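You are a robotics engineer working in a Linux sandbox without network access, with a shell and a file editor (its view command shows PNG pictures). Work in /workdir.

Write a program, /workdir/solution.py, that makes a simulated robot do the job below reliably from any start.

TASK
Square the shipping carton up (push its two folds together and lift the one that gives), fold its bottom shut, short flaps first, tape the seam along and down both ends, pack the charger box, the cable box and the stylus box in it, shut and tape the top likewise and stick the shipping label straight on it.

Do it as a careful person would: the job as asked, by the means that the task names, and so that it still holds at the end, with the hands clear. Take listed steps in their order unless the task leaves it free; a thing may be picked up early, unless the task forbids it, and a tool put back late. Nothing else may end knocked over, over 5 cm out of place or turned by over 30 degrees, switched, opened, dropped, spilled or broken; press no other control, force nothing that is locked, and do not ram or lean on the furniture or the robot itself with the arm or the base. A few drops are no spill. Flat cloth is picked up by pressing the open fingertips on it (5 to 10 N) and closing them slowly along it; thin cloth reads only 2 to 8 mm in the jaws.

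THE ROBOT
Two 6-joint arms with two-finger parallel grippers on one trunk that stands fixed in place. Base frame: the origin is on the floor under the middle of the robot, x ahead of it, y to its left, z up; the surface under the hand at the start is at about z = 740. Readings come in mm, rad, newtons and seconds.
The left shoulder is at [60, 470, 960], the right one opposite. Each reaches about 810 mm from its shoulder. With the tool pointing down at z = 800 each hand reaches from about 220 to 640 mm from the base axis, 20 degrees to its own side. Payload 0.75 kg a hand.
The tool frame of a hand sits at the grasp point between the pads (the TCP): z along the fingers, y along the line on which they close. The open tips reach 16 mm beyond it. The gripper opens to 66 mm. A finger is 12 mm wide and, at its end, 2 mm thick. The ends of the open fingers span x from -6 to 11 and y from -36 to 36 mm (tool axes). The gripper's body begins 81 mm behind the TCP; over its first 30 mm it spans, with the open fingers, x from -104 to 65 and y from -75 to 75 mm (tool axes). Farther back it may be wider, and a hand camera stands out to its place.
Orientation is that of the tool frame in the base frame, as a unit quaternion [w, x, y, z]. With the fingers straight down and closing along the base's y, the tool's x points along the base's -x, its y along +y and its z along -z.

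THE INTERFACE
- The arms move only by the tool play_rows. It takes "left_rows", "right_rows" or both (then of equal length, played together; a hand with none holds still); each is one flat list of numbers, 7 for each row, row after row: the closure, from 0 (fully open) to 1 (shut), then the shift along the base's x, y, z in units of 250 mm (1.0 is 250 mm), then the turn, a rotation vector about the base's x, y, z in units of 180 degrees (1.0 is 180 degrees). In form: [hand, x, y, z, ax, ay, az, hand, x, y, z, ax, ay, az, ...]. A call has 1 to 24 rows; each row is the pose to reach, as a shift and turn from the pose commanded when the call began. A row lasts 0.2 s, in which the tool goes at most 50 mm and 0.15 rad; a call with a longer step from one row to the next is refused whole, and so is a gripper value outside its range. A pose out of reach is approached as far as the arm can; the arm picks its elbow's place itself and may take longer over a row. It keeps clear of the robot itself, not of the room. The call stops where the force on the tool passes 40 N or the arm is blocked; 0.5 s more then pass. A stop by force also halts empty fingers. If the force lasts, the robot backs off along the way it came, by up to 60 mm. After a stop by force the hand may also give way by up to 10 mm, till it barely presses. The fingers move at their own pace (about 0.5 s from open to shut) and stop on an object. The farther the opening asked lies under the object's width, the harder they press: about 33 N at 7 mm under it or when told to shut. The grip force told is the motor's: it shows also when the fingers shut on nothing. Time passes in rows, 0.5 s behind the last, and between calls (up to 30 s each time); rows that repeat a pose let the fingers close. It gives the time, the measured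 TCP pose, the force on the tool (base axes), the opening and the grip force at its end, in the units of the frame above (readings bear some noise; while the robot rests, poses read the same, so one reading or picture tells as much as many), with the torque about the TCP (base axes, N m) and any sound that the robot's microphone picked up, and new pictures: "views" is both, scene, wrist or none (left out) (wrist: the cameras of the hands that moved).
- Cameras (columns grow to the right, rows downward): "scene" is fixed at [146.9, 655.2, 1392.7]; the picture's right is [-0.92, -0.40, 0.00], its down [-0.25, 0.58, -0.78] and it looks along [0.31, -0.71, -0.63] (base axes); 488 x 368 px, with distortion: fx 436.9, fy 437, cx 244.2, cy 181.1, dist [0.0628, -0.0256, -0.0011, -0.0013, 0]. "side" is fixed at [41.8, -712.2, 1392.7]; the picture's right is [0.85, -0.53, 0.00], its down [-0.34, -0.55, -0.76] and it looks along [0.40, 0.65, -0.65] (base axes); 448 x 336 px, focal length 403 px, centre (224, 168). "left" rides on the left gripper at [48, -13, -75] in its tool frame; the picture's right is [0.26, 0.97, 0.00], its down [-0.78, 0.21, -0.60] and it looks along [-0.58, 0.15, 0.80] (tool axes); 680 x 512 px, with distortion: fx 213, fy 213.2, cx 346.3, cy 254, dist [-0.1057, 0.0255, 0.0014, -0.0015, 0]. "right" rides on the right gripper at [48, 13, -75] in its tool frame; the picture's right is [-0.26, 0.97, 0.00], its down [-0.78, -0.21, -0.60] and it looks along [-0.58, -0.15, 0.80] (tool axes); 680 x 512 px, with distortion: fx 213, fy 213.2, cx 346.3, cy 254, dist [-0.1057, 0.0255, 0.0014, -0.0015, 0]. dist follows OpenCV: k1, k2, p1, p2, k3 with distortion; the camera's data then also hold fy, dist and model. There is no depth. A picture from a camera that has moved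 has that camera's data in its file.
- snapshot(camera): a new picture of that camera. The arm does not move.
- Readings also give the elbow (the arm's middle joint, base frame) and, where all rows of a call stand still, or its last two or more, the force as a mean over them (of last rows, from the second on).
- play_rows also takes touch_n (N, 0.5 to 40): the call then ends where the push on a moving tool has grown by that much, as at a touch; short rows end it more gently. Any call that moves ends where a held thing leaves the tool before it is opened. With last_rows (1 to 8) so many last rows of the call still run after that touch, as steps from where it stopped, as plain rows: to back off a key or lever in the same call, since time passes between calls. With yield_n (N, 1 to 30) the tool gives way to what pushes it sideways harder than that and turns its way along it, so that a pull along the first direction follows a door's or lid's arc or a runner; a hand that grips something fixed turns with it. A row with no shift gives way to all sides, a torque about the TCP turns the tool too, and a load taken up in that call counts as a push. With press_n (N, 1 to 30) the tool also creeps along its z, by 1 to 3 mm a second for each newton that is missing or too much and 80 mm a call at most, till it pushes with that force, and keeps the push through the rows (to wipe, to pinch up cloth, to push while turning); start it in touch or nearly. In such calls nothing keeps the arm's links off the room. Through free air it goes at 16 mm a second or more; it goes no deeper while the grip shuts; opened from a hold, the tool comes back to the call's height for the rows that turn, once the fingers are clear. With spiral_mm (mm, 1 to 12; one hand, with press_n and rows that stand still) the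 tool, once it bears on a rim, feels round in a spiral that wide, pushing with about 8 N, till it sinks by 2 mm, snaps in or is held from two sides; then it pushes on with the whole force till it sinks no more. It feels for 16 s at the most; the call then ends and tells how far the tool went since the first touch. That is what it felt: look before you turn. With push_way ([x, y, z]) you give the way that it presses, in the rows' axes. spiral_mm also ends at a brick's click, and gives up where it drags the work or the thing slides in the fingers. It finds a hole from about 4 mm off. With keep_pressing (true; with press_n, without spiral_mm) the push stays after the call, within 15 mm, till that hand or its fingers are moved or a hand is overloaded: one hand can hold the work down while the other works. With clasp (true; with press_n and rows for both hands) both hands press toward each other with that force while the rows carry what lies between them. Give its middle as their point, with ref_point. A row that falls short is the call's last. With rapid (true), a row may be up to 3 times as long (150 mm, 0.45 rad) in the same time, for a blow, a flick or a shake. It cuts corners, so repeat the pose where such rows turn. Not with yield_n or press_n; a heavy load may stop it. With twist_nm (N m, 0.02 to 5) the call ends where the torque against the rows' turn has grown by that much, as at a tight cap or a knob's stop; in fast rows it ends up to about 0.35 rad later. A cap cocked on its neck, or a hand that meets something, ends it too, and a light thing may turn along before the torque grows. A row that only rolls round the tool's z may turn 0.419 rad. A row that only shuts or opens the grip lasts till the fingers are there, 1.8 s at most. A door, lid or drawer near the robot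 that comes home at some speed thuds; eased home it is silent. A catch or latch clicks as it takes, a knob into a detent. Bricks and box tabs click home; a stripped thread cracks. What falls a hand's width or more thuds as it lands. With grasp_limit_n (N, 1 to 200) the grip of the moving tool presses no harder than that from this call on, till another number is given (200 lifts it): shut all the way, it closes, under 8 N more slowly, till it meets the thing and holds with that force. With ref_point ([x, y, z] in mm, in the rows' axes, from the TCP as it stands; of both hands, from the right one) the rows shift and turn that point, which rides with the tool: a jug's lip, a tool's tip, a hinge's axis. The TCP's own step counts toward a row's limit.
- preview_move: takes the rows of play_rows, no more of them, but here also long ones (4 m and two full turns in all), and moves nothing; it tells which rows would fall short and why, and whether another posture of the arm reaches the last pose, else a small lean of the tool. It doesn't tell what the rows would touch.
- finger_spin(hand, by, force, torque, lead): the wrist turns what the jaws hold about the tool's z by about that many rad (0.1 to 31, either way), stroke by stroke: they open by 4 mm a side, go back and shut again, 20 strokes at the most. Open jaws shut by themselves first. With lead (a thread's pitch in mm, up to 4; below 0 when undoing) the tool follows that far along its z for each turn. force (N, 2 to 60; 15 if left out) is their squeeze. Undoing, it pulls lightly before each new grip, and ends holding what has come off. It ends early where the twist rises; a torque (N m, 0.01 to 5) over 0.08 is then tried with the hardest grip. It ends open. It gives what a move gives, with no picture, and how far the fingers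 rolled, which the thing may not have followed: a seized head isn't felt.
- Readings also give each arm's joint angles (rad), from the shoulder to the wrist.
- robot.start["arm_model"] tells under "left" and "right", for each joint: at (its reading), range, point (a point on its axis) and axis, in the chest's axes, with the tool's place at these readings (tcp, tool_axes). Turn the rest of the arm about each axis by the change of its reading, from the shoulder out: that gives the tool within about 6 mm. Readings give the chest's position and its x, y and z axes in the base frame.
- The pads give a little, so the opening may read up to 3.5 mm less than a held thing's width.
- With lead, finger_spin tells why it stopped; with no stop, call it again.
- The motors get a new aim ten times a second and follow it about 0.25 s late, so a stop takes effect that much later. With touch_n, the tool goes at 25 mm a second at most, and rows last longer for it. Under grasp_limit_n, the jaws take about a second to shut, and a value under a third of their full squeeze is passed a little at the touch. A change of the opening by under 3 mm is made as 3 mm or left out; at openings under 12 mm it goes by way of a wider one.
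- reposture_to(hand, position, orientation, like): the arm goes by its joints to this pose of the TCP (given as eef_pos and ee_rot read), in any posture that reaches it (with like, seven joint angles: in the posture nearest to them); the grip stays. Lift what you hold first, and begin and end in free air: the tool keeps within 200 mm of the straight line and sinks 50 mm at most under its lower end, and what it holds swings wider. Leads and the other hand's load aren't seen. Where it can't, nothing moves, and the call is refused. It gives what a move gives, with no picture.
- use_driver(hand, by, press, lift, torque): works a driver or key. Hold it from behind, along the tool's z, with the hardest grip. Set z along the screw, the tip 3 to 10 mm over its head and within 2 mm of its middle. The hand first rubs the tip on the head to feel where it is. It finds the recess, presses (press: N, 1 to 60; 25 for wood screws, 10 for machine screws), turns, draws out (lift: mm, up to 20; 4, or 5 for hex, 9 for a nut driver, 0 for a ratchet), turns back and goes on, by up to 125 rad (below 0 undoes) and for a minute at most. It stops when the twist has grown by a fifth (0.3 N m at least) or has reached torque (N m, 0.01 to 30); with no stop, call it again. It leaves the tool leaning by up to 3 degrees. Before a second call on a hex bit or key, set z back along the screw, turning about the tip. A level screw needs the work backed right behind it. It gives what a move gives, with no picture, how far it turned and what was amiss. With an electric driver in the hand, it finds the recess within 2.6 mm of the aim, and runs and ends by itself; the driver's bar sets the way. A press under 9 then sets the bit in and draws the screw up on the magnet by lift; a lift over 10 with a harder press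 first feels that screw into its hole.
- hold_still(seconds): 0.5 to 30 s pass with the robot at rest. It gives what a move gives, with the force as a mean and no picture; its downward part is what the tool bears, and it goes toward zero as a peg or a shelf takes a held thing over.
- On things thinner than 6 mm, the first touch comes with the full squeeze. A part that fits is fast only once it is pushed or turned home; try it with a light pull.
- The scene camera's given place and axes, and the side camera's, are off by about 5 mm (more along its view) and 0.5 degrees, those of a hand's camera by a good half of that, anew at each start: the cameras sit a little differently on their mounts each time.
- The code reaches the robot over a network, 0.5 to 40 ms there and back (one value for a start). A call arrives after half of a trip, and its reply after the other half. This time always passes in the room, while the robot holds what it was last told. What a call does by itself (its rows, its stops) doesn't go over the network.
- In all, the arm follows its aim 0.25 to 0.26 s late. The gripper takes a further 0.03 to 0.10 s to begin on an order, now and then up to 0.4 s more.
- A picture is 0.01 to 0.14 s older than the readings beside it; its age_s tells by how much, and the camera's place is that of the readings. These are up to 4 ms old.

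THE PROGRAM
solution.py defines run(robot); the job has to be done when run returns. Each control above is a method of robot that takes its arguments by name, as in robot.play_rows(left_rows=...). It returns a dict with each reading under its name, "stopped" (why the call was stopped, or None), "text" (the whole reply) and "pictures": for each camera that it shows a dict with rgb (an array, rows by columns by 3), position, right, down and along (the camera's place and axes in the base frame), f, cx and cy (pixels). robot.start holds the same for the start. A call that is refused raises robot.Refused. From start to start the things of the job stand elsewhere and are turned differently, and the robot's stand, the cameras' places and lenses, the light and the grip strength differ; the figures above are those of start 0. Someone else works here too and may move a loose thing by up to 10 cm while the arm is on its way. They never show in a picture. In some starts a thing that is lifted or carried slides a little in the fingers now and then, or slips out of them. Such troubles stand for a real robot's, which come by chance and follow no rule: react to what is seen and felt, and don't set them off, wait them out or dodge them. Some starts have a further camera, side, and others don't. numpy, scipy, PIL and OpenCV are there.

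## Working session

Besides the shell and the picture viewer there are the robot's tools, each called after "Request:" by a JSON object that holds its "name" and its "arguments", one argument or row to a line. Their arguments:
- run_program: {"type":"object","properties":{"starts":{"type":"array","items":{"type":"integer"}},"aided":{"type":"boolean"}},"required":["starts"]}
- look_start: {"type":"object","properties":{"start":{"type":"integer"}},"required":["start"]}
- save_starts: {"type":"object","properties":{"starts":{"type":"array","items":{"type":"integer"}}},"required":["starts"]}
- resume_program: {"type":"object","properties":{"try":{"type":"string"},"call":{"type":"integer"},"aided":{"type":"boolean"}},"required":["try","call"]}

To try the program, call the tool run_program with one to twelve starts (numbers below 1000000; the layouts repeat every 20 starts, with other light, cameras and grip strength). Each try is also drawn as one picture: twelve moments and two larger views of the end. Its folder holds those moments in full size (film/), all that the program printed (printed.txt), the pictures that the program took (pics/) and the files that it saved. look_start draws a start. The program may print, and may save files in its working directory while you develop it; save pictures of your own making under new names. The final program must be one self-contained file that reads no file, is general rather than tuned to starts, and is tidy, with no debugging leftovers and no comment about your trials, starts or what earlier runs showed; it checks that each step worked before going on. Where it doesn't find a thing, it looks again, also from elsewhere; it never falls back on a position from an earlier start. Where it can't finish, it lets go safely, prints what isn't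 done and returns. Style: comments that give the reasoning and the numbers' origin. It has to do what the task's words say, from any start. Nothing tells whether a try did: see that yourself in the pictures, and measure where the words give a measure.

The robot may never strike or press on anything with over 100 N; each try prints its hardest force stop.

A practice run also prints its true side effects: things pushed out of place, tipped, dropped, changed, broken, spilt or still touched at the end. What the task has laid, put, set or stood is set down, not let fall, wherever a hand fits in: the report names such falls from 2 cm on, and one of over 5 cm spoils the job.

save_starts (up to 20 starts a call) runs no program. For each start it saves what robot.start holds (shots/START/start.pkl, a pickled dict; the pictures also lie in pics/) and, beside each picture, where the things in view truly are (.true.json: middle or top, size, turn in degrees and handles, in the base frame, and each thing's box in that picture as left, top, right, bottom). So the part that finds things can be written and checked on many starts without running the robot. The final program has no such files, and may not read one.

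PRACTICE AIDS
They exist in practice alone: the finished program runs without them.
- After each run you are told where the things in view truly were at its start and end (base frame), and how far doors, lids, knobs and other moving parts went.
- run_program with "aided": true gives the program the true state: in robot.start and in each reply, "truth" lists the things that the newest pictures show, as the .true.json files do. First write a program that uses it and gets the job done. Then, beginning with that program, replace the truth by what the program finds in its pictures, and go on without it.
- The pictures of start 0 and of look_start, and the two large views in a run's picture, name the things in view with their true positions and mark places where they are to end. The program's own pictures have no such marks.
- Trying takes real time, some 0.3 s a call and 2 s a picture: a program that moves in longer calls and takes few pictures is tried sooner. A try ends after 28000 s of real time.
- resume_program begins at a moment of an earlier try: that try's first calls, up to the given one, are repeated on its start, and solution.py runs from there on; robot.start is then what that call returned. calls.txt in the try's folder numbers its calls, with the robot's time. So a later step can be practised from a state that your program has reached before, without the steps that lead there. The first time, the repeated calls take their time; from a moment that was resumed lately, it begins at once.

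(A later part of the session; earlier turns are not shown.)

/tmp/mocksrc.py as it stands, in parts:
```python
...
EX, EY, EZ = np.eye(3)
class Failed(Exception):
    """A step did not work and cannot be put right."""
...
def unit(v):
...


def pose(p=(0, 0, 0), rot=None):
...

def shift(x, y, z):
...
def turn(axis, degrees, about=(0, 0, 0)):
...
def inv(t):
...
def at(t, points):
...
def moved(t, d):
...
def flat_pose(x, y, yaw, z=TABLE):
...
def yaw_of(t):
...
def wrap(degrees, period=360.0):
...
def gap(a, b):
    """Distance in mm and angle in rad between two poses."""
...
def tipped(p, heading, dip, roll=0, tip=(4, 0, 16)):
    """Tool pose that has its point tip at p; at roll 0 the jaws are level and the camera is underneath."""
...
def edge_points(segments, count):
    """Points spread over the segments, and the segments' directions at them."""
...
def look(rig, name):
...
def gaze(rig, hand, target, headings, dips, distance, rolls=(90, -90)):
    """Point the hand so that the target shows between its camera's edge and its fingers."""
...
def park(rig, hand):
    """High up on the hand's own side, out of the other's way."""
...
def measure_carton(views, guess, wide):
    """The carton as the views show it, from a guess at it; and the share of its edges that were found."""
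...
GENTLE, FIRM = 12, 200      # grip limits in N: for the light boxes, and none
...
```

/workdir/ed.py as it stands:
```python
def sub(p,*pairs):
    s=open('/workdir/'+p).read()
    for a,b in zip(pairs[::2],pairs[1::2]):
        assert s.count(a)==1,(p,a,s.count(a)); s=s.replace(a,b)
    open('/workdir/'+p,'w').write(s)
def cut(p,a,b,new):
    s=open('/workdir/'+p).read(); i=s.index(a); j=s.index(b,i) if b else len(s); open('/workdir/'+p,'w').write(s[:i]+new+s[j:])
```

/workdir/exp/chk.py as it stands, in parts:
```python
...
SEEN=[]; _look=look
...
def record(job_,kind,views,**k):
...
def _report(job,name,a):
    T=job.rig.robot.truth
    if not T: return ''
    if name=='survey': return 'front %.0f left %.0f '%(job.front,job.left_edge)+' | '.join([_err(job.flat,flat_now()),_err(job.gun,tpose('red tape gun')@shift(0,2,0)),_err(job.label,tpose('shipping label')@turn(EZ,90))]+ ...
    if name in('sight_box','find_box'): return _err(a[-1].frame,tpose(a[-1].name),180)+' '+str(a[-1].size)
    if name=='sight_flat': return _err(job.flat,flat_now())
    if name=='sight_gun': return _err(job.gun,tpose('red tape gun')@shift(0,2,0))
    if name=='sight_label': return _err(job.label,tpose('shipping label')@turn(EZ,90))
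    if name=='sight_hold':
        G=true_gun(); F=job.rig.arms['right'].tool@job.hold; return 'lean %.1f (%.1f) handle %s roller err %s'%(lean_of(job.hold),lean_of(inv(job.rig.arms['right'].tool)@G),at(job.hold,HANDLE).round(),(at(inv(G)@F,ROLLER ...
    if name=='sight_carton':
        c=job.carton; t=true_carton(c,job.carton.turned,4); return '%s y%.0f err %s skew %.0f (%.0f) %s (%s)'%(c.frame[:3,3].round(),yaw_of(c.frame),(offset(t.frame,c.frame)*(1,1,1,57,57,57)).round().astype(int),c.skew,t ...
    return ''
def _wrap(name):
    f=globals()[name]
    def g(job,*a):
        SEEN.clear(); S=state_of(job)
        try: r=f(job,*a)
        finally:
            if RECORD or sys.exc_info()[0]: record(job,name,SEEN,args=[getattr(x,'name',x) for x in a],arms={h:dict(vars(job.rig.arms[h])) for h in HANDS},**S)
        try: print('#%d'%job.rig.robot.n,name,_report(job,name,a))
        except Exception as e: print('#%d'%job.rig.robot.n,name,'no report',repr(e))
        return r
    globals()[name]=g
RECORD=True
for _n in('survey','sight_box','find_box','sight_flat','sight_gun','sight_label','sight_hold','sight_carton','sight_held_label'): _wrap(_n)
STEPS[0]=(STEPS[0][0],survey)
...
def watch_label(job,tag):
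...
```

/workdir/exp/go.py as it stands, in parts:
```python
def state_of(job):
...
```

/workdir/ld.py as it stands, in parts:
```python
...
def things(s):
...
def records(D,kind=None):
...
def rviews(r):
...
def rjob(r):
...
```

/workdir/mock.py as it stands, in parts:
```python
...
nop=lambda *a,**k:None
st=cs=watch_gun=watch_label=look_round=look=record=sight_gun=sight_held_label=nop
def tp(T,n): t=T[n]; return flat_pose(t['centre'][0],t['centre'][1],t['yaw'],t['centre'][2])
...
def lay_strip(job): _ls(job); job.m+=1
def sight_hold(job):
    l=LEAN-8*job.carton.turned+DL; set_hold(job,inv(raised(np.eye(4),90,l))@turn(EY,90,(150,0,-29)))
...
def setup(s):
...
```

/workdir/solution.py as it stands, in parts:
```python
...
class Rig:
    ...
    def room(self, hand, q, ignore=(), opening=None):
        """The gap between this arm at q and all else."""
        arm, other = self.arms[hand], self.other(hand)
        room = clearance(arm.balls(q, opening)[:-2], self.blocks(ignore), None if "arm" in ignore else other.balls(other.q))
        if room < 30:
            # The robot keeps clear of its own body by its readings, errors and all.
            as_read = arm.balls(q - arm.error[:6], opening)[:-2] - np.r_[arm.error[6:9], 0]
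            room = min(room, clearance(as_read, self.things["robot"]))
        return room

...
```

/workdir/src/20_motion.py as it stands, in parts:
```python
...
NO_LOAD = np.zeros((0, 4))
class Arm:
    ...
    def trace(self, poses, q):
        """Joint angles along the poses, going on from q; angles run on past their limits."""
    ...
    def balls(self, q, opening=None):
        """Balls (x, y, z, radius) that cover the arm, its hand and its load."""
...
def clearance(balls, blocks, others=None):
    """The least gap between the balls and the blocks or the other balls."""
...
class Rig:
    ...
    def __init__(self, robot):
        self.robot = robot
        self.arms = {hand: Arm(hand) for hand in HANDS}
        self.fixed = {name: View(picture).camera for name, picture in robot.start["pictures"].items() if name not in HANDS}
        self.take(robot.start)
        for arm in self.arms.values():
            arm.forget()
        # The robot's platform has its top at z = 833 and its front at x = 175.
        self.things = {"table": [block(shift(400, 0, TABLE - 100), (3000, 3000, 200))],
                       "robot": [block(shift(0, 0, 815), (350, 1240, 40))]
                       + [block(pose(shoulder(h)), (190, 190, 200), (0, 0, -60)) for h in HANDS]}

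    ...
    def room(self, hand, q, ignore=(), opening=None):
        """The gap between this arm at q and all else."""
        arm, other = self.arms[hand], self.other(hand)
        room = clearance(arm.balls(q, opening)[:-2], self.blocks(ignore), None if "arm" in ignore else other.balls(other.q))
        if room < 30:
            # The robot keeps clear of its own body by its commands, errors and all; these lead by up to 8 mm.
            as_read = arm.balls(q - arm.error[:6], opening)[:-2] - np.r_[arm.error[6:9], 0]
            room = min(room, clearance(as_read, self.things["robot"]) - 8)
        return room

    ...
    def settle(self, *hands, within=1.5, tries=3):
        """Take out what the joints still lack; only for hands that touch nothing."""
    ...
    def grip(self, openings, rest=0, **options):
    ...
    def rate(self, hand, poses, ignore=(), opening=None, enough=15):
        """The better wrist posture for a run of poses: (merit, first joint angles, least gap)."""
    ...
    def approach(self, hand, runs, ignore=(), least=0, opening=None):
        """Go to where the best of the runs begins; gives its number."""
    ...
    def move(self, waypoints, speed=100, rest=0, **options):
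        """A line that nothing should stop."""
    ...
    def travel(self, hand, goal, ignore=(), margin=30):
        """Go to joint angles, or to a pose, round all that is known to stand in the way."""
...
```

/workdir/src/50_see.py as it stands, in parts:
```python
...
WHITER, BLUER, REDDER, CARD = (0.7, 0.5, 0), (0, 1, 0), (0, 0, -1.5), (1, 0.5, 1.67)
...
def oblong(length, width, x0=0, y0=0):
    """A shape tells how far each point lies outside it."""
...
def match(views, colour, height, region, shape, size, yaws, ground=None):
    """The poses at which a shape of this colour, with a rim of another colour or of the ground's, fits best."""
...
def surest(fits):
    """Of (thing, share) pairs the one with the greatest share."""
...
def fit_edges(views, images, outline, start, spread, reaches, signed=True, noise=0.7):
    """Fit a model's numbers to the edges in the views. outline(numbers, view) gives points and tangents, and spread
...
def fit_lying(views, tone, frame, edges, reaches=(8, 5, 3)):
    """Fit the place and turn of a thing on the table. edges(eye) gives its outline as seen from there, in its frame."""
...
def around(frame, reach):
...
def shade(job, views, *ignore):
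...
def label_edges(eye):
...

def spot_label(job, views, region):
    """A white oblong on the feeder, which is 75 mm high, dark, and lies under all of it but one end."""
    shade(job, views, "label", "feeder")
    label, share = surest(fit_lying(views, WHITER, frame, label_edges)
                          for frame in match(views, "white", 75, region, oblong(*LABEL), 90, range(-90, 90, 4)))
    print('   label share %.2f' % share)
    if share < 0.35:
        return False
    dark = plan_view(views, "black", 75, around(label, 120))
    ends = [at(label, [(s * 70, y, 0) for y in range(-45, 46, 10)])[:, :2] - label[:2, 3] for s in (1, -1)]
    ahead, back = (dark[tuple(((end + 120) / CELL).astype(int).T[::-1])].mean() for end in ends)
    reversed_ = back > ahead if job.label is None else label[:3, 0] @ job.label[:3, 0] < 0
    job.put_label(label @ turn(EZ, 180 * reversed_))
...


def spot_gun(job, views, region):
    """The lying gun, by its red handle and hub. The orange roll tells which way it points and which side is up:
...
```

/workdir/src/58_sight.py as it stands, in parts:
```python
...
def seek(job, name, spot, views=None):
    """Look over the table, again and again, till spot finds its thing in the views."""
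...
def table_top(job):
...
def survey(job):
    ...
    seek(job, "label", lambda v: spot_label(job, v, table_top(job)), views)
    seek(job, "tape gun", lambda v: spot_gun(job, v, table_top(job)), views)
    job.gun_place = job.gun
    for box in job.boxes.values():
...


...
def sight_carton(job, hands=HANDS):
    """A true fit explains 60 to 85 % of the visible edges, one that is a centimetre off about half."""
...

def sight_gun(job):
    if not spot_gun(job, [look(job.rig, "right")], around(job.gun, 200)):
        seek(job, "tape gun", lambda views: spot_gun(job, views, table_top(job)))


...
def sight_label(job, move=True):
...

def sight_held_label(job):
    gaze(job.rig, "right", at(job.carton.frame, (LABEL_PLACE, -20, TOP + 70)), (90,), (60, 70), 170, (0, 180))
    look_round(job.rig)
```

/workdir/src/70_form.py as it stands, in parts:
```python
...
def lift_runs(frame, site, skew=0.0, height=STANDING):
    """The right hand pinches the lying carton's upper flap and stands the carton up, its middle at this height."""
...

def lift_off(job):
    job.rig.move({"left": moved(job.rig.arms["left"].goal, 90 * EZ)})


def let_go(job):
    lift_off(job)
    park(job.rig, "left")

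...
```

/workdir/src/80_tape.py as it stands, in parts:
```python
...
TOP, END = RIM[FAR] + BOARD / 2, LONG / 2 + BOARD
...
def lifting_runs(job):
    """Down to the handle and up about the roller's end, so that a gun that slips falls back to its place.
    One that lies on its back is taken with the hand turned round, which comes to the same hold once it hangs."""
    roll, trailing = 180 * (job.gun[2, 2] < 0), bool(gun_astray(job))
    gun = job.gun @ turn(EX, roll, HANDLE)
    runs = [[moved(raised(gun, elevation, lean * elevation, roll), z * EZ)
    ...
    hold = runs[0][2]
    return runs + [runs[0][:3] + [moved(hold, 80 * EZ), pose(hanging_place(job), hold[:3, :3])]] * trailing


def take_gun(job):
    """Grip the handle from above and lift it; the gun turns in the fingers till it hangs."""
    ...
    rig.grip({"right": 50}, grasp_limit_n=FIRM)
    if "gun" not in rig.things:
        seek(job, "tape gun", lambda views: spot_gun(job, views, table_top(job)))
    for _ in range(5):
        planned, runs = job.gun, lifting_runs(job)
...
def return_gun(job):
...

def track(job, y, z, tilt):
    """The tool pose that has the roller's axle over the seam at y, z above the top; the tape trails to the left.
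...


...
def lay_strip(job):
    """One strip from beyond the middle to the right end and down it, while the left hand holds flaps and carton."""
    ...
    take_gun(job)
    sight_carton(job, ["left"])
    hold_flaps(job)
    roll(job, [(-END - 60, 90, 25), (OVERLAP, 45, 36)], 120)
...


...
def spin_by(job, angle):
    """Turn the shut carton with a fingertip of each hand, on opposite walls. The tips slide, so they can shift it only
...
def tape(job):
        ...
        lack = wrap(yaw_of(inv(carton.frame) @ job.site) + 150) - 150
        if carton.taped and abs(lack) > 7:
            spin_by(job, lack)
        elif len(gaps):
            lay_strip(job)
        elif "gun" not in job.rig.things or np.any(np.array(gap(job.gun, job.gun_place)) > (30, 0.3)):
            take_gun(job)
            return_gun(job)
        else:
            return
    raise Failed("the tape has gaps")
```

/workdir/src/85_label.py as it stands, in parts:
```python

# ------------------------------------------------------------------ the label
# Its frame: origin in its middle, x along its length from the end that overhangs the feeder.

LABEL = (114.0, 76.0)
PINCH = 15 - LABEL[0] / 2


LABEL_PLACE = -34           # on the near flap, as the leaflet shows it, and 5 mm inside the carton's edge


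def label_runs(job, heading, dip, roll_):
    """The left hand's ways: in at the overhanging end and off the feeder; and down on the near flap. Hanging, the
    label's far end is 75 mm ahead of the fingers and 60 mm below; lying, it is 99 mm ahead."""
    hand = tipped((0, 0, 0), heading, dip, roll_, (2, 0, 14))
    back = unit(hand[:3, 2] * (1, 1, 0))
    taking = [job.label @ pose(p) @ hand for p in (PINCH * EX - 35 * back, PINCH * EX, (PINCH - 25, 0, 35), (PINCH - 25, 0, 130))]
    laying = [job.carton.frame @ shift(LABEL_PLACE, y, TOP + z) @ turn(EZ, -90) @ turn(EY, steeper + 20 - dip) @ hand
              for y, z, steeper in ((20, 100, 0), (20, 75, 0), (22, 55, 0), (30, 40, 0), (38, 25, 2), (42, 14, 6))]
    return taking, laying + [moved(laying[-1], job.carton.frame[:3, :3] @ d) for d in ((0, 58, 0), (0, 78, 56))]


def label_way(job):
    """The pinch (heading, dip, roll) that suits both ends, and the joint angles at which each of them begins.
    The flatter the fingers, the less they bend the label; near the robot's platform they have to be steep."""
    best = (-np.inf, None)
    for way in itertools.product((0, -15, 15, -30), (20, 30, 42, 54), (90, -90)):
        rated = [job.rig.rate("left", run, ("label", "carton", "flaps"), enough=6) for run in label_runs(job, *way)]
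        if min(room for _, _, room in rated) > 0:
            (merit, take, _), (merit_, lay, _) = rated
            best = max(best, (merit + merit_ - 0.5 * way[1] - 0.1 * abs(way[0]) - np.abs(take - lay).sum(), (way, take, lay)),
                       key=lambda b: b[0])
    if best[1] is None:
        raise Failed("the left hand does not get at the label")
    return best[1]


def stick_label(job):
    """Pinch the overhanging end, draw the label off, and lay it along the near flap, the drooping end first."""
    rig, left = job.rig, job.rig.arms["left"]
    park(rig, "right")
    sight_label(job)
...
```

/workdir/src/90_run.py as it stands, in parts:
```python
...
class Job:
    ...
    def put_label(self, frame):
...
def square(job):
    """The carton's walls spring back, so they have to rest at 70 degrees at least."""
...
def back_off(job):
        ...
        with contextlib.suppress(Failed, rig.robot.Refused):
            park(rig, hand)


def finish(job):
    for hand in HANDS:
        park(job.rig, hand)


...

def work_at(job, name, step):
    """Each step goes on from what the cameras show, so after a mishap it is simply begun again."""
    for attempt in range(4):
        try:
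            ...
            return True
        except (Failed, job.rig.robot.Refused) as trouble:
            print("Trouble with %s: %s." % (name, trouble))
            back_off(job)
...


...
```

```bash
cd /workdir && python3 - <<'E'
from ed import *
sub('src/50_see.py','''def spot_label(job, views, region):
    """A white oblong on the feeder, which is 75 mm high, dark, and lies under all of it but one end."""
    shade(job, views, "label", "feeder")
    label, share = surest(fit_lying(views, WHITER, frame, label_edges)
                          for frame in match(views, "white", 75, region, oblong(*LABEL), 90, range(-90, 90, 4)))
''','''def find_label(views, height, region):
    return surest(fit_lying(views, WHITER, frame, label_edges)
                  for frame in match(views, "white", height, region, oblong(*LABEL), 90, range(-90, 90, 4)))


def spot_label(job, views, region):
    """A white oblong on the feeder, which is 75 mm high, dark, and lies under all of it but one end."""
    shade(job, views, "label", "feeder")
    label, share = find_label(views, 75, region)
''')
open('src/56_see_held.py','a').write('''

def fit_held_label(view, pinch):
    """How the label has slid and turned about the level frame at its pinch; it slopes down from there by some 38 degrees."""
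    points, tangents = edge_points(label_edges(None), 10)

    def outline(d, _):
        label = pinch @ flat_pose(*d[:3], 0) @ turn(EY, d[3]) @ turn(EX, d[4]) @ shift(-PINCH, 0, 0)
        return at(label, points), tangents @ label[:3, :3].T, np.ones(len(points), bool)

    d, share = surest(fit_edges([view], [view.tones @ np.float32(WHITER)], outline, (0, 0, yaw, 38, 0), (5, 8, 12, 15, 6),
                                (16, 12, 8, 5, 3), noise=1.5) for yaw in (0, -12, 12))
    print('   held label', d, 'share %.2f' % share)
    return flat_pose(*d[:3], 0), share
''')
cut('src/58_sight.py','def sight_held_label',None,'''def sight_held_label(job):
    """How the label sits in the left hand, which holds it over the carton."""
    pinch = over_carton(job, *LAYING[0][:2])
    gaze(job.rig, "right", at(pinch, (40, 0, -30)), (90,), (60, 70), 170, (0, 180))
    slide, share = fit_held_label(look(job.rig, "right"), pinch)
    if share < 0.4:
        raise Failed("the label is not in the hand")
    return slide


def sight_stuck_label(job):
    """The label in the carton's frame; None if it is not on the carton."""
    label, share = find_label(sight_carton(job), 2 * TOP, around(job.carton.frame, 150))
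    print('   stuck label share %.2f' % share)
    return inv(job.carton.frame) @ label if share > 0.4 else None
''')
open('src/85_label.py','w').write('''

# ------------------------------------------------------------------ the label
# Its frame: origin in its middle, x along its length from the end that overhangs the feeder.

LABEL = (114.0, 76.0)
PINCH = 15 - LABEL[0] / 2
LABEL_PLACE = -34           # on the near flap, as the leaflet shows it, and 5 mm inside the carton's edge
# The pinch's way down: mm along the seam and over the top, and degrees steeper. Hanging, the label's far end
# is 75 mm ahead of the fingers and 60 mm below; lying, it is 99 mm ahead.
LAYING = ((20, 100, 0), (20, 75, 0), (22, 55, 0), (30, 40, 0), (38, 25, 2), (42, 14, 6))


def over_carton(job, y, z):
    return job.carton.frame @ shift(LABEL_PLACE, y, TOP + z) @ turn(EZ, -90)


def label_runs(job, heading, dip, roll_, slide=np.eye(4)):
    """The left hand's ways: in at the overhanging end and off the feeder; and down on the near flap and out."""
    hand = tipped((0, 0, 0), heading, dip, roll_, (2, 0, 14))
    back = unit(hand[:3, 2] * (1, 1, 0))
    taking = [job.label @ pose(p) @ hand for p in (PINCH * EX - 35 * back, PINCH * EX, (PINCH - 25, 0, 35), (PINCH - 25, 0, 130))]
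    laying = [over_carton(job, y, z) @ inv(slide) @ turn(EY, steeper + 20 - dip) @ hand for y, z, steeper in LAYING]
    return taking, laying + [moved(laying[-1], job.carton.frame[:3, :3] @ d) for d in ((0, 58, 0), (0, 78, 56))]


def label_way(job):
    """The pinch (heading, dip, roll) that suits both ends, and the joint angles at which each of them begins.
    The flatter the fingers, the less they bend the label; near the robot's platform they have to be steep."""
    best = (-np.inf, None)
    for way in itertools.product((0, -15, 15, -30), (20, 30, 42, 54), (90, -90)):
        rated = [job.rig.rate("left", run, ("label", "carton", "flaps"), enough=6) for run in label_runs(job, *way)]
        if min(room for _, _, room in rated) > -3:
            (merit, take, _), (merit_, lay, _) = rated
            best = max(best, (merit + merit_ - 0.5 * way[1] - 0.1 * abs(way[0]) - np.abs(take - lay).sum(), (way, take, lay)),
                       key=lambda b: b[0])
    if best[1] is None:
        raise Failed("the left hand does not get at the label")
    return best[1]


def fetch_label(job):
    """Pinch the overhanging end, draw the label off and bring it over the carton; gives the pinch."""
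    rig, left = job.rig, job.rig.arms["left"]
    park(rig, "right")
    rig.grip({"left": 20}, grasp_limit_n=FIRM)
    for _ in range(4):
        sight_label(job)
        planned, (way, take, lay) = job.label, label_way(job); print('   label way', way)
        rig.travel("left", take)
        rig.settle("left")
        # Seen from so flat an angle its place is good to a centimetre only: enough to tell that it is still there.
        sight_label(job, False)
        if gap(planned, job.label)[0] < 20:
            break
    else:
        raise Failed("the label does not lie still")
    job.put_label(planned)
    taking, _ = label_runs(job, *way)
    rig.move({"left": taking[1]}, 40)
    rig.settle("left")
    rig.grip({"left": 0})
    rig.move({"left": taking[2:]}, 60)
    del rig.things["label"]
    left.load = np.c_[at(inv(taking[1]) @ job.label, [(PINCH + 45, 0, -30)]), 55]
    rig.travel("left", lay)
    rig.settle("left")
    left.load = NO_LOAD
    return way


def press_on(job, points):
    """The right hand's open fingertips press on these points of the carton's top, and stay on the last one.
    An overlap of 8 mm makes about 10 N."""
    rig = job.rig
    runs = [[job.carton.frame @ tipped((x, y, TOP + z), 90, dip, roll_) for x, y in points for z in (30, -8, 30)][:-1]
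            for dip in (60, 70) for roll_ in (0, 180)]
    rig.grip({"right": 44})
    rig.move({"right": runs[rig.approach("right", runs, ("carton", "flaps"))][1:]}, 60)


def lay_label(job):
    """Lay it along the near flap, the drooping end first. Its glue holds on to the lower finger,
    so the right hand pins it while that is drawn out."""
    rig, way = job.rig, fetch_label(job)
    _, laying = label_runs(job, *way, sight_held_label(job))
    rig.move({"left": laying[1]}, 40)
    rig.settle("left")
    rig.move({"left": laying[2:6]}, 40); watch_label(job, 'laid')
    press_on(job, [(LABEL_PLACE, -35)]); watch_label(job, 'pinned')
    rig.grip({"left": 8})
    rig.move({"left": laying[6:]}, 30); watch_label(job, 'off')
    park(rig, "left")
    lift_off(job, "right")


def stick_label(job):
    if (label := sight_stuck_label(job)) is None:
        lay_label(job)
        if (label := sight_stuck_label(job)) is None:
            raise Failed("the label is not on the carton")
    press_on(job, sorted(at(label, [(x, 0, 0) for x in (-45, -15, 15, 45)])[:, :2].tolist(), key=lambda p: p[1])); watch_label(job, 'pressed')
    lift_off(job, "right")
    label = sight_stuck_label(job)
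    print('   label', None if label is None else (label[:2, 3], wrap(yaw_of(label), 90)))
    if label is None or abs(wrap(yaw_of(label), 90)) > 6:
        raise Failed("the label is not straight")
''')
sub('src/70_form.py','''def lift_off(job):
    job.rig.move({"left": moved(job.rig.arms["left"].goal, 90 * EZ)})


def let_go(job):
    lift_off(job)
''','''def lift_off(job, hand):
    job.rig.move({hand: moved(job.rig.arms[hand].goal, 90 * EZ)})


def let_go(job):
    lift_off(job, "left")
''')
sub('src/80_tape.py','''def take_gun(job):''','''def gun_astray(job):
    return "gun" not in job.rig.things or np.any(np.array(gap(job.gun, job.gun_place)) > (25, 0.25))


def take_gun(job):''','''    if "gun" not in rig.things:
        seek(job, "tape gun", lambda views: spot_gun(job, views, table_top(job)))
    for _ in range(5):''','''    if "gun" not in rig.things:
        seek_gun(job)
    for _ in range(5):''','''def track(job, y, z, tilt):''','''def tidy_gun(job):
    if gun_astray(job):
        take_gun(job)
        return_gun(job)
    if gun_astray(job):
        raise Failed("the tape gun is not at its place")


def track(job, y, z, tilt):''','''        if carton.taped and abs(lack) > 7:
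            spin_by(job, lack)
        elif len(gaps):
            lay_strip(job)
        elif "gun" not in job.rig.things or np.any(np.array(gap(job.gun, job.gun_place)) > (30, 0.3)):
            take_gun(job)
            return_gun(job)
        else:
            return
''','''        if carton.taped and abs(lack) > 7:
            if "gun" in job.rig.things and clearance(np.c_[carton.frame[None, :3, 3], 145], job.rig.things["gun"]) < 0:
                tidy_gun(job)
            spin_by(job, lack)
        elif len(gaps):
            lay_strip(job)
        else:
            # The work can go on even if a gun that has fallen can't be put back.
            return work_at(job, "putting the tape gun back", tidy_gun, 3)
''','''    sight_carton(job, ["left"])
''','''    # The gun hides much, so the earlier sighting may have to do.
    with contextlib.suppress(Failed):
        sight_carton(job, ["left"])
''','''    roll, trailing = 180 * (job.gun[2, 2] < 0), bool(gun_astray(job))
''','''    roll = 180 * (job.gun[2, 2] < 0)
''',''', hold[:3, :3])]] * trailing''',''', hold[:3, :3])]] * bool(gun_astray(job))''')
sub('src/58_sight.py','''def sight_gun(job):
    if not spot_gun(job, [look(job.rig, "right")], around(job.gun, 200)):
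        seek(job, "tape gun", lambda views: spot_gun(job, views, table_top(job)))
''','''def seek_gun(job, views=None):
    seek(job, "tape gun", lambda v: spot_gun(job, v, table_top(job)), views)


def sight_gun(job):
    if not spot_gun(job, [look(job.rig, "right")], around(job.gun, 200)):
        seek_gun(job)
''','''    seek(job, "tape gun", lambda v: spot_gun(job, v, table_top(job)), views)
    job.gun_place''','''    seek_gun(job, views)
    job.gun_place''')
sub('src/90_run.py','''def work_at(job, name, step):
    """Each step goes on from what the cameras show, so after a mishap it is simply begun again."""
    for attempt in range(4):''','''def work_at(job, name, step, attempts=7):
    """Each step goes on from what the cameras show, so after a mishap it is simply begun again."""
    for attempt in range(attempts):''','''            park(rig, hand)


def finish''','''            park(rig, hand)
    if job.carton and "gun" not in rig.things:
        with contextlib.suppress(Failed, rig.robot.Refused):
            seek_gun(job)


def finish''')
E
sed -n '/^def take_gun/,/^def hang/p' src/80_tape.py; grep -n "lift_off" src/*.py
cat > /tmp/l2.py <<'E'
import sys; sys.path.insert(0,'/workdir')
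from ld import *
r=records('runs/091_start25','sight_held_label')[0]; job=rjob(r); V=rviews(r); pinch=over_carton(job,20,100)
for dx,dy,yaw in ((0,0,0),(5,5,10),(-5,-8,-15),(0,10,20)):
    s,share=fit_held_label(V[1],pinch@flat_pose(dx,dy,yaw,0)); F=flat_pose(dx,dy,yaw,0)@s; print(F[:2,3],yaw_of(F))
for r in records('runs/091_start25','sight_carton')[-5:]:
    job=rjob(r); V=rviews(r)[:4]; shade(job,V,'carton','flaps'); job.carton,_=measure_carton(V,job.carton,False)
    L,share=find_label(V,2*TOP,around(job.carton.frame,150)); print(r['n'],share,None if L is None else ((inv(job.carton.frame)@L)[:3,3],yaw_of(inv(job.carton.frame)@L)))
E
python3 /tmp/l2.py
```

```text
def take_gun(job):
    """Grip the handle from above and lift it; the gun turns in the fingers till it hangs."""
    rig = job.rig
    rig.grip({"right": 50}, grasp_limit_n=FIRM)
    if "gun" not in rig.things:
        seek_gun(job)
    for _ in range(5):
        planned, runs = job.gun, lifting_runs(job)
        k = rig.approach("right", runs, ("gun", "table"), -5)
        if planned[2, 2] < 0:
            break
        sight_gun(job)
        if gap(planned, job.gun)[0] < 25:
            # The second look comes at the last moment, with the fingertips just over the handle.
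            rig.move({"right": lifting_runs(job)[k][1]})
            rig.settle("right")
            sight_gun(job)
        if gap(planned, job.gun)[0] < 25:
            break
        # Someone else has moved it, so that is its place now.
        job.gun_place = job.gun
    else:
        raise Failed("the tape gun does not lie still")
    run = lifting_runs(job)[k]
    rig.move({"right": run[2]}, 60)
    rig.settle("right")
    rig.grip({"right": 0})
    del rig.things["gun"]
    set_hold(job, leaning(0))
    rig.move({"right": run[3:]})
    hang(job)


def hang(job):
src/70_form.py:380:def lift_off(job, hand):
src/70_form.py:385:    lift_off(job, "left")
src/85_label.py:94:    lift_off(job, "right")
src/85_label.py:103:    lift_off(job, "right")
   held label [-2.   1.2 -0.4 21.5  1.3] share 0.73
[-2.   1.2] -0.4109053275164383
   held label [ -6.9  -2.3 -10.5  22.9   0.4] share 0.69
[-1.4  1.6] -0.5282246324943046
   held label [ 0.2  9.2 14.8 20.5  1.9] share 0.71
[-2.5  0.8] -0.2394145383488581
   held label [ -4.5  -7.3 -20.6  22.3   0.6] share 0.69
[-1.7  1.6] -0.6012458705872562
2381 0 None
2432 0.7964601769911505 (array([-12.9,  -3.1,  52.2]), np.float64(-92.55114256790296))
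2450 0.7454545454545455 (array([-12.8,  -2.8,  52.2]), np.float64(-92.45268123778433))
2467 0.8 (array([-12.9,  -2.7,  52.2]), np.float64(-92.39627919620278))
2484 0.8090909090909091 (array([-12.9,  -2.6,  52.2]), np.float64(-92.42087431315848))
```

```bash
cd /workdir && python3 - <<'E'
from ed import *
cut('src/80_tape.py','    rig = job.rig\n    rig.grip({"right": 50}, grasp_limit_n=FIRM)','    run = lifting_runs(job)[k]','''    rig, skip, fallen = job.rig, ("gun", "table"), gun_astray(job)
    rig.grip({"right": 66 if fallen else 50}, grasp_limit_n=FIRM)
    if fallen:
        seek_gun(job)
    for _ in range(5):
        runs = lifting_runs(job)
        k = rig.approach("right", runs[:2] if rig.best("right", runs[:2], skip)[2] > -5 else runs, skip, -5)
        if sight_gun(job):
            # The second look comes at the last moment, with the fingertips just over the handle.
            rig.move({"right": lifting_runs(job)[k][1]})
            rig.settle("right")
            if sight_gun(job):
                break
        if not fallen:
            # Someone else has moved it, so that is its place now.
            job.gun_place = job.gun
    else:
        raise Failed("the tape gun does not lie still")
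''')
sub('src/80_tape.py',''' * bool(gun_astray(job))''','')
cut('src/58_sight.py','def sight_gun(job):','def sight_hold','''def sight_gun(job):
    """Does the gun still lie where it was thought to? One on its back may not show from so near."""
    before = job.gun
    if spot_gun(job, [look(job.rig, "right")], around(job.gun, 200)) or before[2, 2] < 0:
        return gap(before, job.gun)[0] < 25
    seek_gun(job)
    return False


''')
sub('src/56_see_held.py','(0, 0, yaw, 38, 0)','(0, 0, yaw, 30, 0)','by some 38 degrees','by some 30 degrees')
sub('src/90_run.py','''        except (Failed, job.rig.robot.Refused) as trouble:
''','''        except Exception as trouble:
''')
sub('src/40_calibrate.py','''        park(rig, hand)
    print(''','''        park(rig, hand)
        if count < 4:
            raise Failed("the flat carton does not show clearly")
    print(''')
sub('mock.py','st=cs=watch_gun=watch_label=look_round=look=record=sight_gun=sight_held_label=nop','''st=cs=watch_gun=watch_label=look_round=look=record=nop
def sight_gun(job): return True
def fit_held_label(v,p): return np.eye(4),1
def sight_stuck_label(job):
    sight_carton(job); return None if 'label' in job.rig.things else inv(job.carton.frame)@over_carton(job,0,0)''')
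sub('exp/chk.py',"'sight_carton','sight_held_label')","'sight_carton','sight_held_label','seek_gun')","if name=='sight_gun':","if name in('sight_gun','seek_gun'):")
sub('exp/chk.py',"""def _wrap(name):
    f=globals()[name]
    def g(job,*a):
        SEEN.clear(); S=state_of(job)
        try: r=f(job,*a)
        finally:
            if RECORD or sys.exc_info()[0]: record(job,name,SEEN,args=[getattr(x,'name',x) for x in a]""","""DEPTH=[0]
def _wrap(name):
    f=globals()[name]
    def g(job,*a):
        if not DEPTH[0]: SEEN.clear()
        S=state_of(job); DEPTH[0]+=1
        try: r=f(job,*a)
        finally:
            DEPTH[0]-=1
            if not DEPTH[0] and (RECORD or sys.exc_info()[0]): record(job,name,SEEN,args=[getattr(x,'name',x) for x in a if not isinstance(x,list)]""")
E
cat mk20; ./mk20
```

```text
#!/bin/bash
cd /workdir; export OMP_NUM_THREADS=1 OPENBLAS_NUM_THREADS=1
python3 mock.py 0 1 2 3 4 5 6 7 8 9 > /tmp/m1.txt 2>&1 & sleep 1; python3 mock.py 10 11 12 13 14 15 16 17 18 19 > /tmp/m2.txt 2>&1; wait; cat /tmp/m1.txt /tmp/m2.txt | cut -c1-250
0 36s ok ["standing it up 8 right ['stand_up:1739']"]
1 37s standing it up: Failed('the right hand has no room') in ['stand_up', 'approach'] ["squaring the carton 2 left ['clear_away:1536', 'put_aside:1527', 'carry:1485']"]
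2 33s ok ["standing it up 4 right ['stand_up:1739']"]
3 12s ok []
4 33s ok ["standing it up 4 right ['stand_up:1739']", "packing 1 right ['pack:1561', 'carry:1485']"]
5 19s ok []
6 39s ok ["standing it up 1 right ['stand_up:1739']"]
7 12s standing it up: Failed('the right hand has no room') in ['stand_up', 'approach'] []
8 9s standing it up: Failed('the right hand has no room') in ['stand_up', 'approach'] []
9 16s standing it up: Failed('the right hand has no room') in ['stand_up', 'approach'] []
10 25s ok []
11 30s ok ["standing it up 0 right ['stand_up:1739']", "packing 5 right ['pack:1561', 'carry:1485']", "labelling 5 left ['stick_label:2369', 'lay_label:2355']"]
12 42s ok ["standing it up 4 right ['stand_up:1739']"]
13 16s ok []
14 25s standing it up: Failed('the right hand has no room') in ['stand_up', 'approach'] []
15 25s standing it up: Failed('the right hand has no room') in ['stand_up', 'approach'] ["squaring the carton -4 left ['clear_away:1536', 'put_aside:1527', 'carry:1493']"]
16 15s ok []
17 28s standing it up: Failed('the right hand has no room') in ['stand_up', 'approach'] []
18 12s ok []
19 60s ok ["standing it up 0 right ['stand_up:1739']", "packing 5 right ['pack:1561', 'carry:1485']"]
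```

```bash
cd /workdir && cat > /tmp/m3.py <<'E'
import sys; sys.path.insert(0,'/workdir')
from mock import *
for s in (7,8,9,14):
    with contextlib.redirect_stdout(io.StringIO()):
        job=setup(s); square(job); park(job.rig,'left')
    g=job.rig; a=g.arms['right']; a.opening=24
    runs=lift_runs(job.carton.frame,job.site,job.carton.skew); k,q,room=g.best('right',runs,('carton','flaps'))
    path=a.trace(runs[k],q); C=np.array([[[clearance(b[None],[blk]) for blk in g.things['robot']] for b in a.balls(p)[:-2]] for p in path])
    i,j,l=np.unravel_index(C.argmin(),C.shape); print(s,job.flat[:2,3],k,room,'step',i,'ball',j,a.balls(path[i])[j],'block',l)
E
python3 /tmp/m3.py
```

```text
7 [ 330. -350.] 5 -0.07312418200910997 step 1 ball 14 [ 109.6 -268.9  868.9   26. ] block 0
8 [ 330. -290.] 5 -0.07312418200945103 step 1 ball 14 [ 109.6 -208.9  868.9   26. ] block 0
9 [ 330. -330.] 5 -0.07312418200945103 step 1 ball 14 [ 104.5 -264.5  868.9   26. ] block 0
14 [ 390. -170.] 5 -0.07312418200933735 step 1 ball 14 [169.6 -88.9 868.9  26. ] block 0
```

```bash
cd /workdir && python3 - <<'E'
from ed import *
sub('src/20_motion.py','''            # The robot keeps clear of its own body by its commands, errors and all; these lead by up to 8 mm.
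''','''            # The robot keeps clear of its own body by its readings, errors and all.
''','room = min(room, clearance(as_read, self.things["robot"]) - 8)','room = min(room, clearance(as_read, self.things["robot"]))',
'''        # The robot's platform has its top at z = 833 and its front at x = 175.
''','''        # The robot's platform has its top at z = 833 and its front at x = 175; commands lead the hand by up to 9 mm.
''','(350, 1240, 40)','(368, 1240, 40)')
E
./mk20
```

```text
0 12s ok ["standing it up 8 right ['stand_up:1739', 'robot']"]
1 12s ok ["squaring the carton 6 left ['clear_away:1536', 'put_aside:1527', 'carry:1485', 'robot']", "standing it up 8 right ['stand_up:1739', 'robot']"]
2 18s ok ["standing it up 8 right ['stand_up:1739', 'robot']"]
3 13s ok []
4 12s ok ["standing it up 8 right ['stand_up:1739', 'robot']", "packing 6 right ['pack:1561', 'carry:1485', 'robot']"]
5 17s ok []
6 15s ok []
7 17s ok ["standing it up 7 right ['stand_up:1739', 'robot']"]
8 17s ok ["standing it up 8 right ['stand_up:1739', 'robot']", "packing 1 left ['pack:1561', 'put_aside:1527', 'carry:1485', 'robot']"]
9 17s ok ["standing it up 8 right ['stand_up:1739', 'robot']"]
10 17s ok []
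11 15s ok ["packing 5 right ['pack:1561', 'carry:1485', 'robot']", "labelling 6 left ['stick_label:2369', 'lay_label:2355', 'robot']"]
12 15s ok []
13 13s ok []
14 15s ok ["standing it up 8 right ['stand_up:1739', 'robot']", "packing 3 right ['pack:1561', 'carry:1485', 'robot']"]
15 20s ok ["squaring the carton -9 right ['clear_away:1537', 'put_aside:1527', 'carry:1493', 'robot']", "standing it up 8 right ['stand_up:1739', 'robot']", "labelling 3 left ['stick_label:2369', 'lay_label:2355', 'robot']"]
16 14s ok []
17 24s ok ["standing it up 5 right ['stand_up:1738', 'robot']"]
18 12s ok []
19 14s ok ["standing it up 8 right ['stand_up:1739', 'robot']", "packing 8 right ['pack:1561', 'carry:1485', 'robot']"]
```

```bash
cd /workdir && ./go 12 && cp -r src /tmp/src_092
```

```text
(no output)
```

Request:
{"name": "run_program", "arguments": {
  "starts": [20,21,22,23,24,26,29,30,32,34],
  "aided": true
}}

```text
start 20: the simulator could not run this start; take another

start 21: the program ran to its end; ended at 1920 s after 1004 calls; force stops 0; side effects: none; picture: runs/092_start21/film.png
truly, at the start (base frame, mm): shipping carton middle [321.0, -224.0, 742.0], turned -91.0 degrees; charger box middle [348.0, -23.0, 758.0], turned -114.0 degrees; shipping carton inside top [276.0, -223.0, 818.0], turned -91.0 degrees; cable box middle [455.0, 173.0, 752.0], turned 0.0 degrees; stylus box middle [251.0, 68.0, 751.0], turned -93.0 degrees; shipping label middle [526.0, 45.0, 815.0], turned -124.0 degrees; shipping carton back top flap middle [406.0, -376.0, 751.0], turned to 0.0 degrees (shut 90.0, open 0.0); shipping carton front top flap middle [410.0, -227.0, 742.0], turned to 0.0 degrees (shut 90.0, open 0.0); shipping carton back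 wall middle [317.0, -374.0, 751.0], turned to 178.0 degrees (shut 90.0, open 0.0); shipping carton right top flap middle [402.0, -411.0, 744.0], turned to -0.0 degrees (shut 90.0, open 0.0); shipping carton left top flap middle [407.0, -191.0, 748.0], turned to 0.0 degrees (shut 90.0, open 0.0); shipping carton right wall middle [317.0, -410.0, 744.0], turned to 2.0 degrees (shut 90.0, open 0.0); shipping carton left wall middle [322.0, -189.0, 748.0], turned to 2.0 degrees (shut 90.0, open 0.0); leaflet middle [649.0, -342.0, 873.0], turned -86.0 degrees; label feeder middle [548.0, 31.0, 777.0], turned -124.0 degrees; shipping carton back bottom flap middle [229.0, -372.0, 751.0], turned to 0.0 degrees (shut 90.0, open 0.0)
truly, at the end (base frame, mm): shipping carton middle [481.0, -198.0, 792.0], turned -83.0 degrees; shipping label middle [370.0, -207.0, 845.0], turned -174.0 degrees; shipping carton right top flap middle [414.0, -278.0, 837.0], turned to 92.9 degrees (shut 90.0, open 0.0); shipping carton back top flap middle [365.0, -208.0, 843.0], turned to 90.4 degrees (shut 90.0, open 0.0); shipping carton right wall middle [417.0, -316.0, 792.0], turned to 91.4 degrees (shut 90.0, open 0.0); shipping carton front top flap middle [443.0, -203.0, 843.0], turned to 90.4 degrees (shut 90.0, open 0.0); shipping carton back wall middle [328.0, -212.0, 792.0], turned to 88.6 degrees (shut 90.0, open 0.0); shipping carton left top flap middle [394.0, -132.0, 838.0], turned to 91.3 degrees (shut 90.0, open 0.0); shipping carton left wall middle [391.0, -94.0, 792.0], turned to 91.4 degrees (shut 90.0, open 0.0); leaflet middle [649.0, -342.0, 873.0], turned -86.0 degrees
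truly, parts that move: shipping carton back top flap turns from 90 (shut) to 0 (open) degrees: 0 at the start, -47.5 to 90.4 on the way, 90.4 at the end; shipping carton front top flap turns from 90 (shut) to 0 (open) degrees: 0 at the start, -44.4 to 90.5 on the way, 90.4 at the end; shipping carton back wall turns from 90 (shut) to 0 (open) degrees: 178 at the start, 45 to 178 on the way, 88.6 at the end; shipping carton right top flap turns from 90 (shut) to 0 (open) degrees: -0 at the start, -0 to 153.8 on the way, 92.9 at the end; shipping carton left top flap turns from 90 (shut) to 0 (open) degrees: 0 at the start, 0 to 150.4 on the way, 91.3 at the end; shipping carton right wall turns from 90 (shut) to 0 (open) degrees: 2 at the start, 2 to 135 on the way, 91.4 at the end; shipping carton left wall turns from 90 (shut) to 0 (open) degrees: 2 at the start, 2 to 135 on the way, 91.4 at the end; shipping carton back bottom flap turns from 90 (shut) to 0 (open) degrees: 0 at the start, -2.3 to 90.5 on the way, 90 at the end

start 22: the simulator could not run this start; take another

start 23: the simulator could not run this start; take another

start 24: the simulator could not run this start; take another

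start 26: the simulator could not run this start; take another

start 29: the program ran to its end; ended at 1925 s after 970 calls; force stops 1, the hardest at 46 N; side effects: none; picture: runs/092_start29/film.png
truly, at the start (base frame, mm): shipping carton middle [344.0, -239.0, 742.0], turned -96.0 degrees; charger box middle [281.0, -62.0, 758.0], turned -86.0 degrees; shipping carton inside top [299.0, -235.0, 818.0], turned -96.0 degrees; cable box middle [536.0, -108.0, 752.0], turned -172.0 degrees; stylus box middle [287.0, 109.0, 751.0], turned 143.0 degrees; shipping label middle [423.0, 35.0, 815.0], turned -84.0 degrees; label feeder middle [449.0, 38.0, 777.0], turned -84.0 degrees; shipping carton back wall middle [329.0, -388.0, 751.0], turned to 178.0 degrees (shut 90.0, open 0.0); shipping carton back top flap middle [418.0, -397.0, 751.0], turned to 0.0 degrees (shut 90.0, open 0.0); shipping carton right wall middle [326.0, -423.0, 744.0], turned to 2.0 degrees (shut 90.0, open 0.0); shipping carton right top flap middle [410.0, -431.0, 744.0], turned to -0.0 degrees (shut 90.0, open 0.0); shipping carton back bottom flap middle [241.0, -379.0, 751.0], turned to 0.0 degrees (shut 90.0, open 0.0); shipping carton right bottom flap middle [241.0, -415.0, 744.0], turned to -0.0 degrees (shut 90.0, open 0.0); shipping carton front top flap middle [432.0, -248.0, 742.0], turned to 0.0 degrees (shut 90.0, open 0.0); shipping carton left wall middle [347.0, -204.0, 748.0], turned to 2.0 degrees (shut 90.0, open 0.0); shipping carton left top flap middle [432.0, -212.0, 748.0], turned to 0.0 degrees (shut 90.0, open 0.0)
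truly, at the end (base frame, mm): shipping carton middle [463.0, -198.0, 792.0], turned -83.0 degrees; shipping label middle [353.0, -212.0, 845.0], turned -173.0 degrees; shipping carton right top flap middle [396.0, -281.0, 839.0], turned to 90.7 degrees (shut 90.0, open 0.0); shipping carton back top flap middle [349.0, -213.0, 843.0], turned to 90.3 degrees (shut 90.0, open 0.0); shipping carton right wall middle [401.0, -319.0, 792.0], turned to 89.7 degrees (shut 90.0, open 0.0); shipping carton front top flap middle [425.0, -203.0, 843.0], turned to 90.3 degrees (shut 90.0, open 0.0); shipping carton back wall middle [311.0, -218.0, 792.0], turned to 90.3 degrees (shut 90.0, open 0.0); shipping carton left top flap middle [378.0, -135.0, 839.0], turned to 90.3 degrees (shut 90.0, open 0.0); leaflet middle [635.0, -385.0, 873.0], turned -94.0 degrees; shipping carton left wall middle [373.0, -97.0, 792.0], turned to 89.7 degrees (shut 90.0, open 0.0); red tape gun middle [328.0, -645.0, 769.0], turned 11.0 degrees
truly, parts that move: shipping carton back wall turns from 90 (shut) to 0 (open) degrees: 178 at the start, 45 to 178 on the way, 90.3 at the end; shipping carton back top flap turns from 90 (shut) to 0 (open) degrees: 0 at the start, -46.1 to 90.4 on the way, 90.3 at the end; shipping carton right wall turns from 90 (shut) to 0 (open) degrees: 2 at the start, 2 to 135 on the way, 89.7 at the end; shipping carton right top flap turns from 90 (shut) to 0 (open) degrees: -0 at the start, -0 to 149.7 on the way, 90.7 at the end; shipping carton back bottom flap turns from 90 (shut) to 0 (open) degrees: 0 at the start, -3 to 90.6 on the way, 90 at the end; shipping carton right bottom flap turns from 90 (shut) to 0 (open) degrees: -0 at the start, -0 to 155.6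 on the way, 89.8 at the end; shipping carton front top flap turns from 90 (shut) to 0 (open) degrees: 0 at the start, -40.8 to 90.4 on the way, 90.3 at the end; shipping carton left wall turns from 90 (shut) to 0 (open) degrees: 2 at the start, 2 to 135 on the way, 89.7 at the end

start 30: the simulator could not run this start; take another

start 32: the program ran to its end; ended at 1956 s after 1037 calls; force stops 0; side effects: none; picture: runs/092_start32/film.png
truly, at the start (base frame, mm): shipping carton middle [455.0, -258.0, 742.0], turned -100.0 degrees; charger box middle [434.0, -39.0, 758.0], turned -106.0 degrees; shipping carton inside top [411.0, -250.0, 818.0], turned -100.0 degrees; cable box middle [408.0, 142.0, 752.0], turned 100.0 degrees; stylus box middle [320.0, 25.0, 751.0], turned -88.0 degrees; shipping label middle [535.0, 45.0, 815.0], turned -90.0 degrees; shipping carton left bottom flap middle [377.0, -209.0, 748.0], turned to 0.0 degrees (shut 90.0, open 0.0); shipping carton front bottom flap middle [367.0, -242.0, 742.0], turned to 0.0 degrees (shut 90.0, open 0.0); label feeder middle [561.0, 45.0, 777.0], turned -90.0 degrees; shipping carton left wall middle [461.0, -224.0, 748.0], turned to 2.0 degrees (shut 90.0, open 0.0); shipping carton back bottom flap middle [340.0, -390.0, 751.0], turned to 0.0 degrees (shut 90.0, open 0.0); shipping carton back wall middle [428.0, -406.0, 751.0], turned to 178.0 degrees (shut 90.0, open 0.0); shipping carton left top flap middle [544.0, -239.0, 748.0], turned to 0.0 degrees (shut 90.0, open 0.0); shipping carton right bottom flap middle [338.0, -425.0, 744.0], turned to -0.0 degrees (shut 90.0, open 0.0); shipping carton front top flap middle [542.0, -274.0, 742.0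], turned to 0.0 degrees (shut 90.0, open 0.0); shipping carton right wall middle [421.0, -441.0, 744.0], turned to 2.0 degrees (shut 90.0, open 0.0)
truly, at the end (base frame, mm): shipping carton middle [453.0, -197.0, 792.0], turned -82.0 degrees; shipping label middle [345.0, -214.0, 845.0], turned -172.0 degrees; shipping carton right top flap middle [387.0, -284.0, 839.0], turned to 90.1 degrees (shut 90.0, open 0.0); shipping carton back top flap middle [340.0, -220.0, 843.0], turned to 90.3 degrees (shut 90.0, open 0.0); shipping carton right wall middle [394.0, -322.0, 792.0], turned to 87.4 degrees (shut 90.0, open 0.0); shipping carton front top flap middle [415.0, -202.0, 843.0], turned to 90.2 degrees (shut 90.0, open 0.0); shipping carton back wall middle [302.0, -225.0, 792.0], turned to 92.6 degrees (shut 90.0, open 0.0); shipping carton left top flap middle [369.0, -138.0, 839.0], turned to 90.0 degrees (shut 90.0, open 0.0); shipping carton left wall middle [361.0, -100.0, 792.0], turned to 87.4 degrees (shut 90.0, open 0.0)
truly, parts that move: shipping carton left bottom flap turns from 90 (shut) to 0 (open) degrees: 0 at the start, 0 to 154.6 on the way, 89.7 at the end; shipping carton front bottom flap turns from 90 (shut) to 0 (open) degrees: 0 at the start, 0 to 90.4 on the way, 90 at the end; shipping carton left wall turns from 90 (shut) to 0 (open) degrees: 2 at the start, 2 to 134.6 on the way, 87.4 at the end; shipping carton back bottom flap turns from 90 (shut) to 0 (open) degrees: 0 at the start, -2 to 90.4 on the way, 90.1 at the end; shipping carton back wall turns from 90 (shut) to 0 (open) degrees: 178 at the start, 45.4 to 178 on the way, 92.6 at the end; shipping carton left top flap turns from 90 (shut) to 0 (open) degrees: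 0 at the start, 0 to 148.3 on the way, 90 at the end; shipping carton right bottom flap turns from 90 (shut) to 0 (open) degrees: -0 at the start, -0.1 to 154.6 on the way, 89.7 at the end; shipping carton front top flap turns from 90 (shut) to 0 (open) degrees: 0 at the start, -50.4 to 90.3 on the way, 90.2 at the end

start 34: the program ran to its end; ended at 1921 s after 1003 calls; force stops 0; side effects: none; picture: runs/092_start34/film.png
truly, at the start (base frame, mm): shipping carton middle [424.0, -91.0, 742.0], turned -92.0 degrees; charger box middle [356.0, 84.0, 758.0], turned 37.0 degrees; shipping carton inside top [380.0, -89.0, 818.0], turned -92.0 degrees; cable box middle [357.0, 255.0, 752.0], turned 98.0 degrees; stylus box middle [258.0, 123.0, 751.0], turned -97.0 degrees; shipping label middle [526.0, 179.0, 815.0], turned -107.0 degrees; shipping carton left bottom flap middle [341.0, -53.0, 748.0], turned to 0.0 degrees (shut 90.0, open 0.0); shipping carton front bottom flap middle [335.0, -88.0, 742.0], turned to 0.0 degrees (shut 90.0, open 0.0); shipping carton left wall middle [426.0, -56.0, 748.0], turned to 2.0 degrees (shut 90.0, open 0.0); label feeder middle [551.0, 172.0, 777.0], turned -107.0 degrees; shipping carton back bottom flap middle [330.0, -238.0, 751.0], turned to 0.0 degrees (shut 90.0, open 0.0); shipping carton back wall middle [419.0, -241.0, 751.0], turned to 178.0 degrees (shut 90.0, open 0.0); shipping carton left top flap middle [510.0, -59.0, 748.0], turned to 0.0 degrees (shut 90.0, open 0.0); shipping carton right bottom flap middle [333.0, -273.0, 744.0], turned to -0.0 degrees (shut 90.0, open 0.0); shipping carton front top flap middle [513.0, -94.0, 742.0], turned to 0.0 degrees (shut 90.0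, open 0.0); shipping carton back top flap middle [508.0, -244.0, 751.0], turned to 0.0 degrees (shut 90.0, open 0.0)
truly, at the end (base frame, mm): shipping carton middle [449.0, -196.0, 792.0], turned -81.0 degrees; shipping label middle [344.0, -214.0, 845.0], turned -170.0 degrees; shipping carton right top flap middle [384.0, -284.0, 837.0], turned to 92.8 degrees (shut 90.0, open 0.0); shipping carton back top flap middle [336.0, -220.0, 843.0], turned to 90.4 degrees (shut 90.0, open 0.0); shipping carton right wall middle [391.0, -322.0, 792.0], turned to 87.8 degrees (shut 90.0, open 0.0); shipping carton front top flap middle [412.0, -202.0, 843.0], turned to 90.3 degrees (shut 90.0, open 0.0); shipping carton back wall middle [299.0, -226.0, 792.0], turned to 92.2 degrees (shut 90.0, open 0.0); shipping carton left top flap middle [364.0, -138.0, 839.0], turned to 90.6 degrees (shut 90.0, open 0.0); red tape gun middle [379.0, -497.0, 769.0], turned 9.0 degrees; shipping carton left wall middle [357.0, -101.0, 792.0], turned to 87.8 degrees (shut 90.0, open 0.0)
truly, parts that move: shipping carton left bottom flap turns from 90 (shut) to 0 (open) degrees: 0 at the start, 0 to 156.5 on the way, 89.7 at the end; shipping carton front bottom flap turns from 90 (shut) to 0 (open) degrees: 0 at the start, 0 to 90.5 on the way, 90.1 at the end; shipping carton left wall turns from 90 (shut) to 0 (open) degrees: 2 at the start, 2 to 135 on the way, 87.8 at the end; shipping carton back bottom flap turns from 90 (shut) to 0 (open) degrees: 0 at the start, -2 to 90.5 on the way, 90.1 at the end; shipping carton back wall turns from 90 (shut) to 0 (open) degrees: 178 at the start, 45 to 178 on the way, 92.2 at the end; shipping carton left top flap turns from 90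 (shut) to 0 (open) degrees: 0 at the start, 0 to 149.4 on the way, 90.6 at the end; shipping carton right bottom flap turns from 90 (shut) to 0 (open) degrees: -0 at the start, -0 to 156.3 on the way, 89.8 at the end; shipping carton front top flap turns from 90 (shut) to 0 (open) degrees: 0 at the start, -43.3 to 90.4 on the way, 90.3 at the end
```

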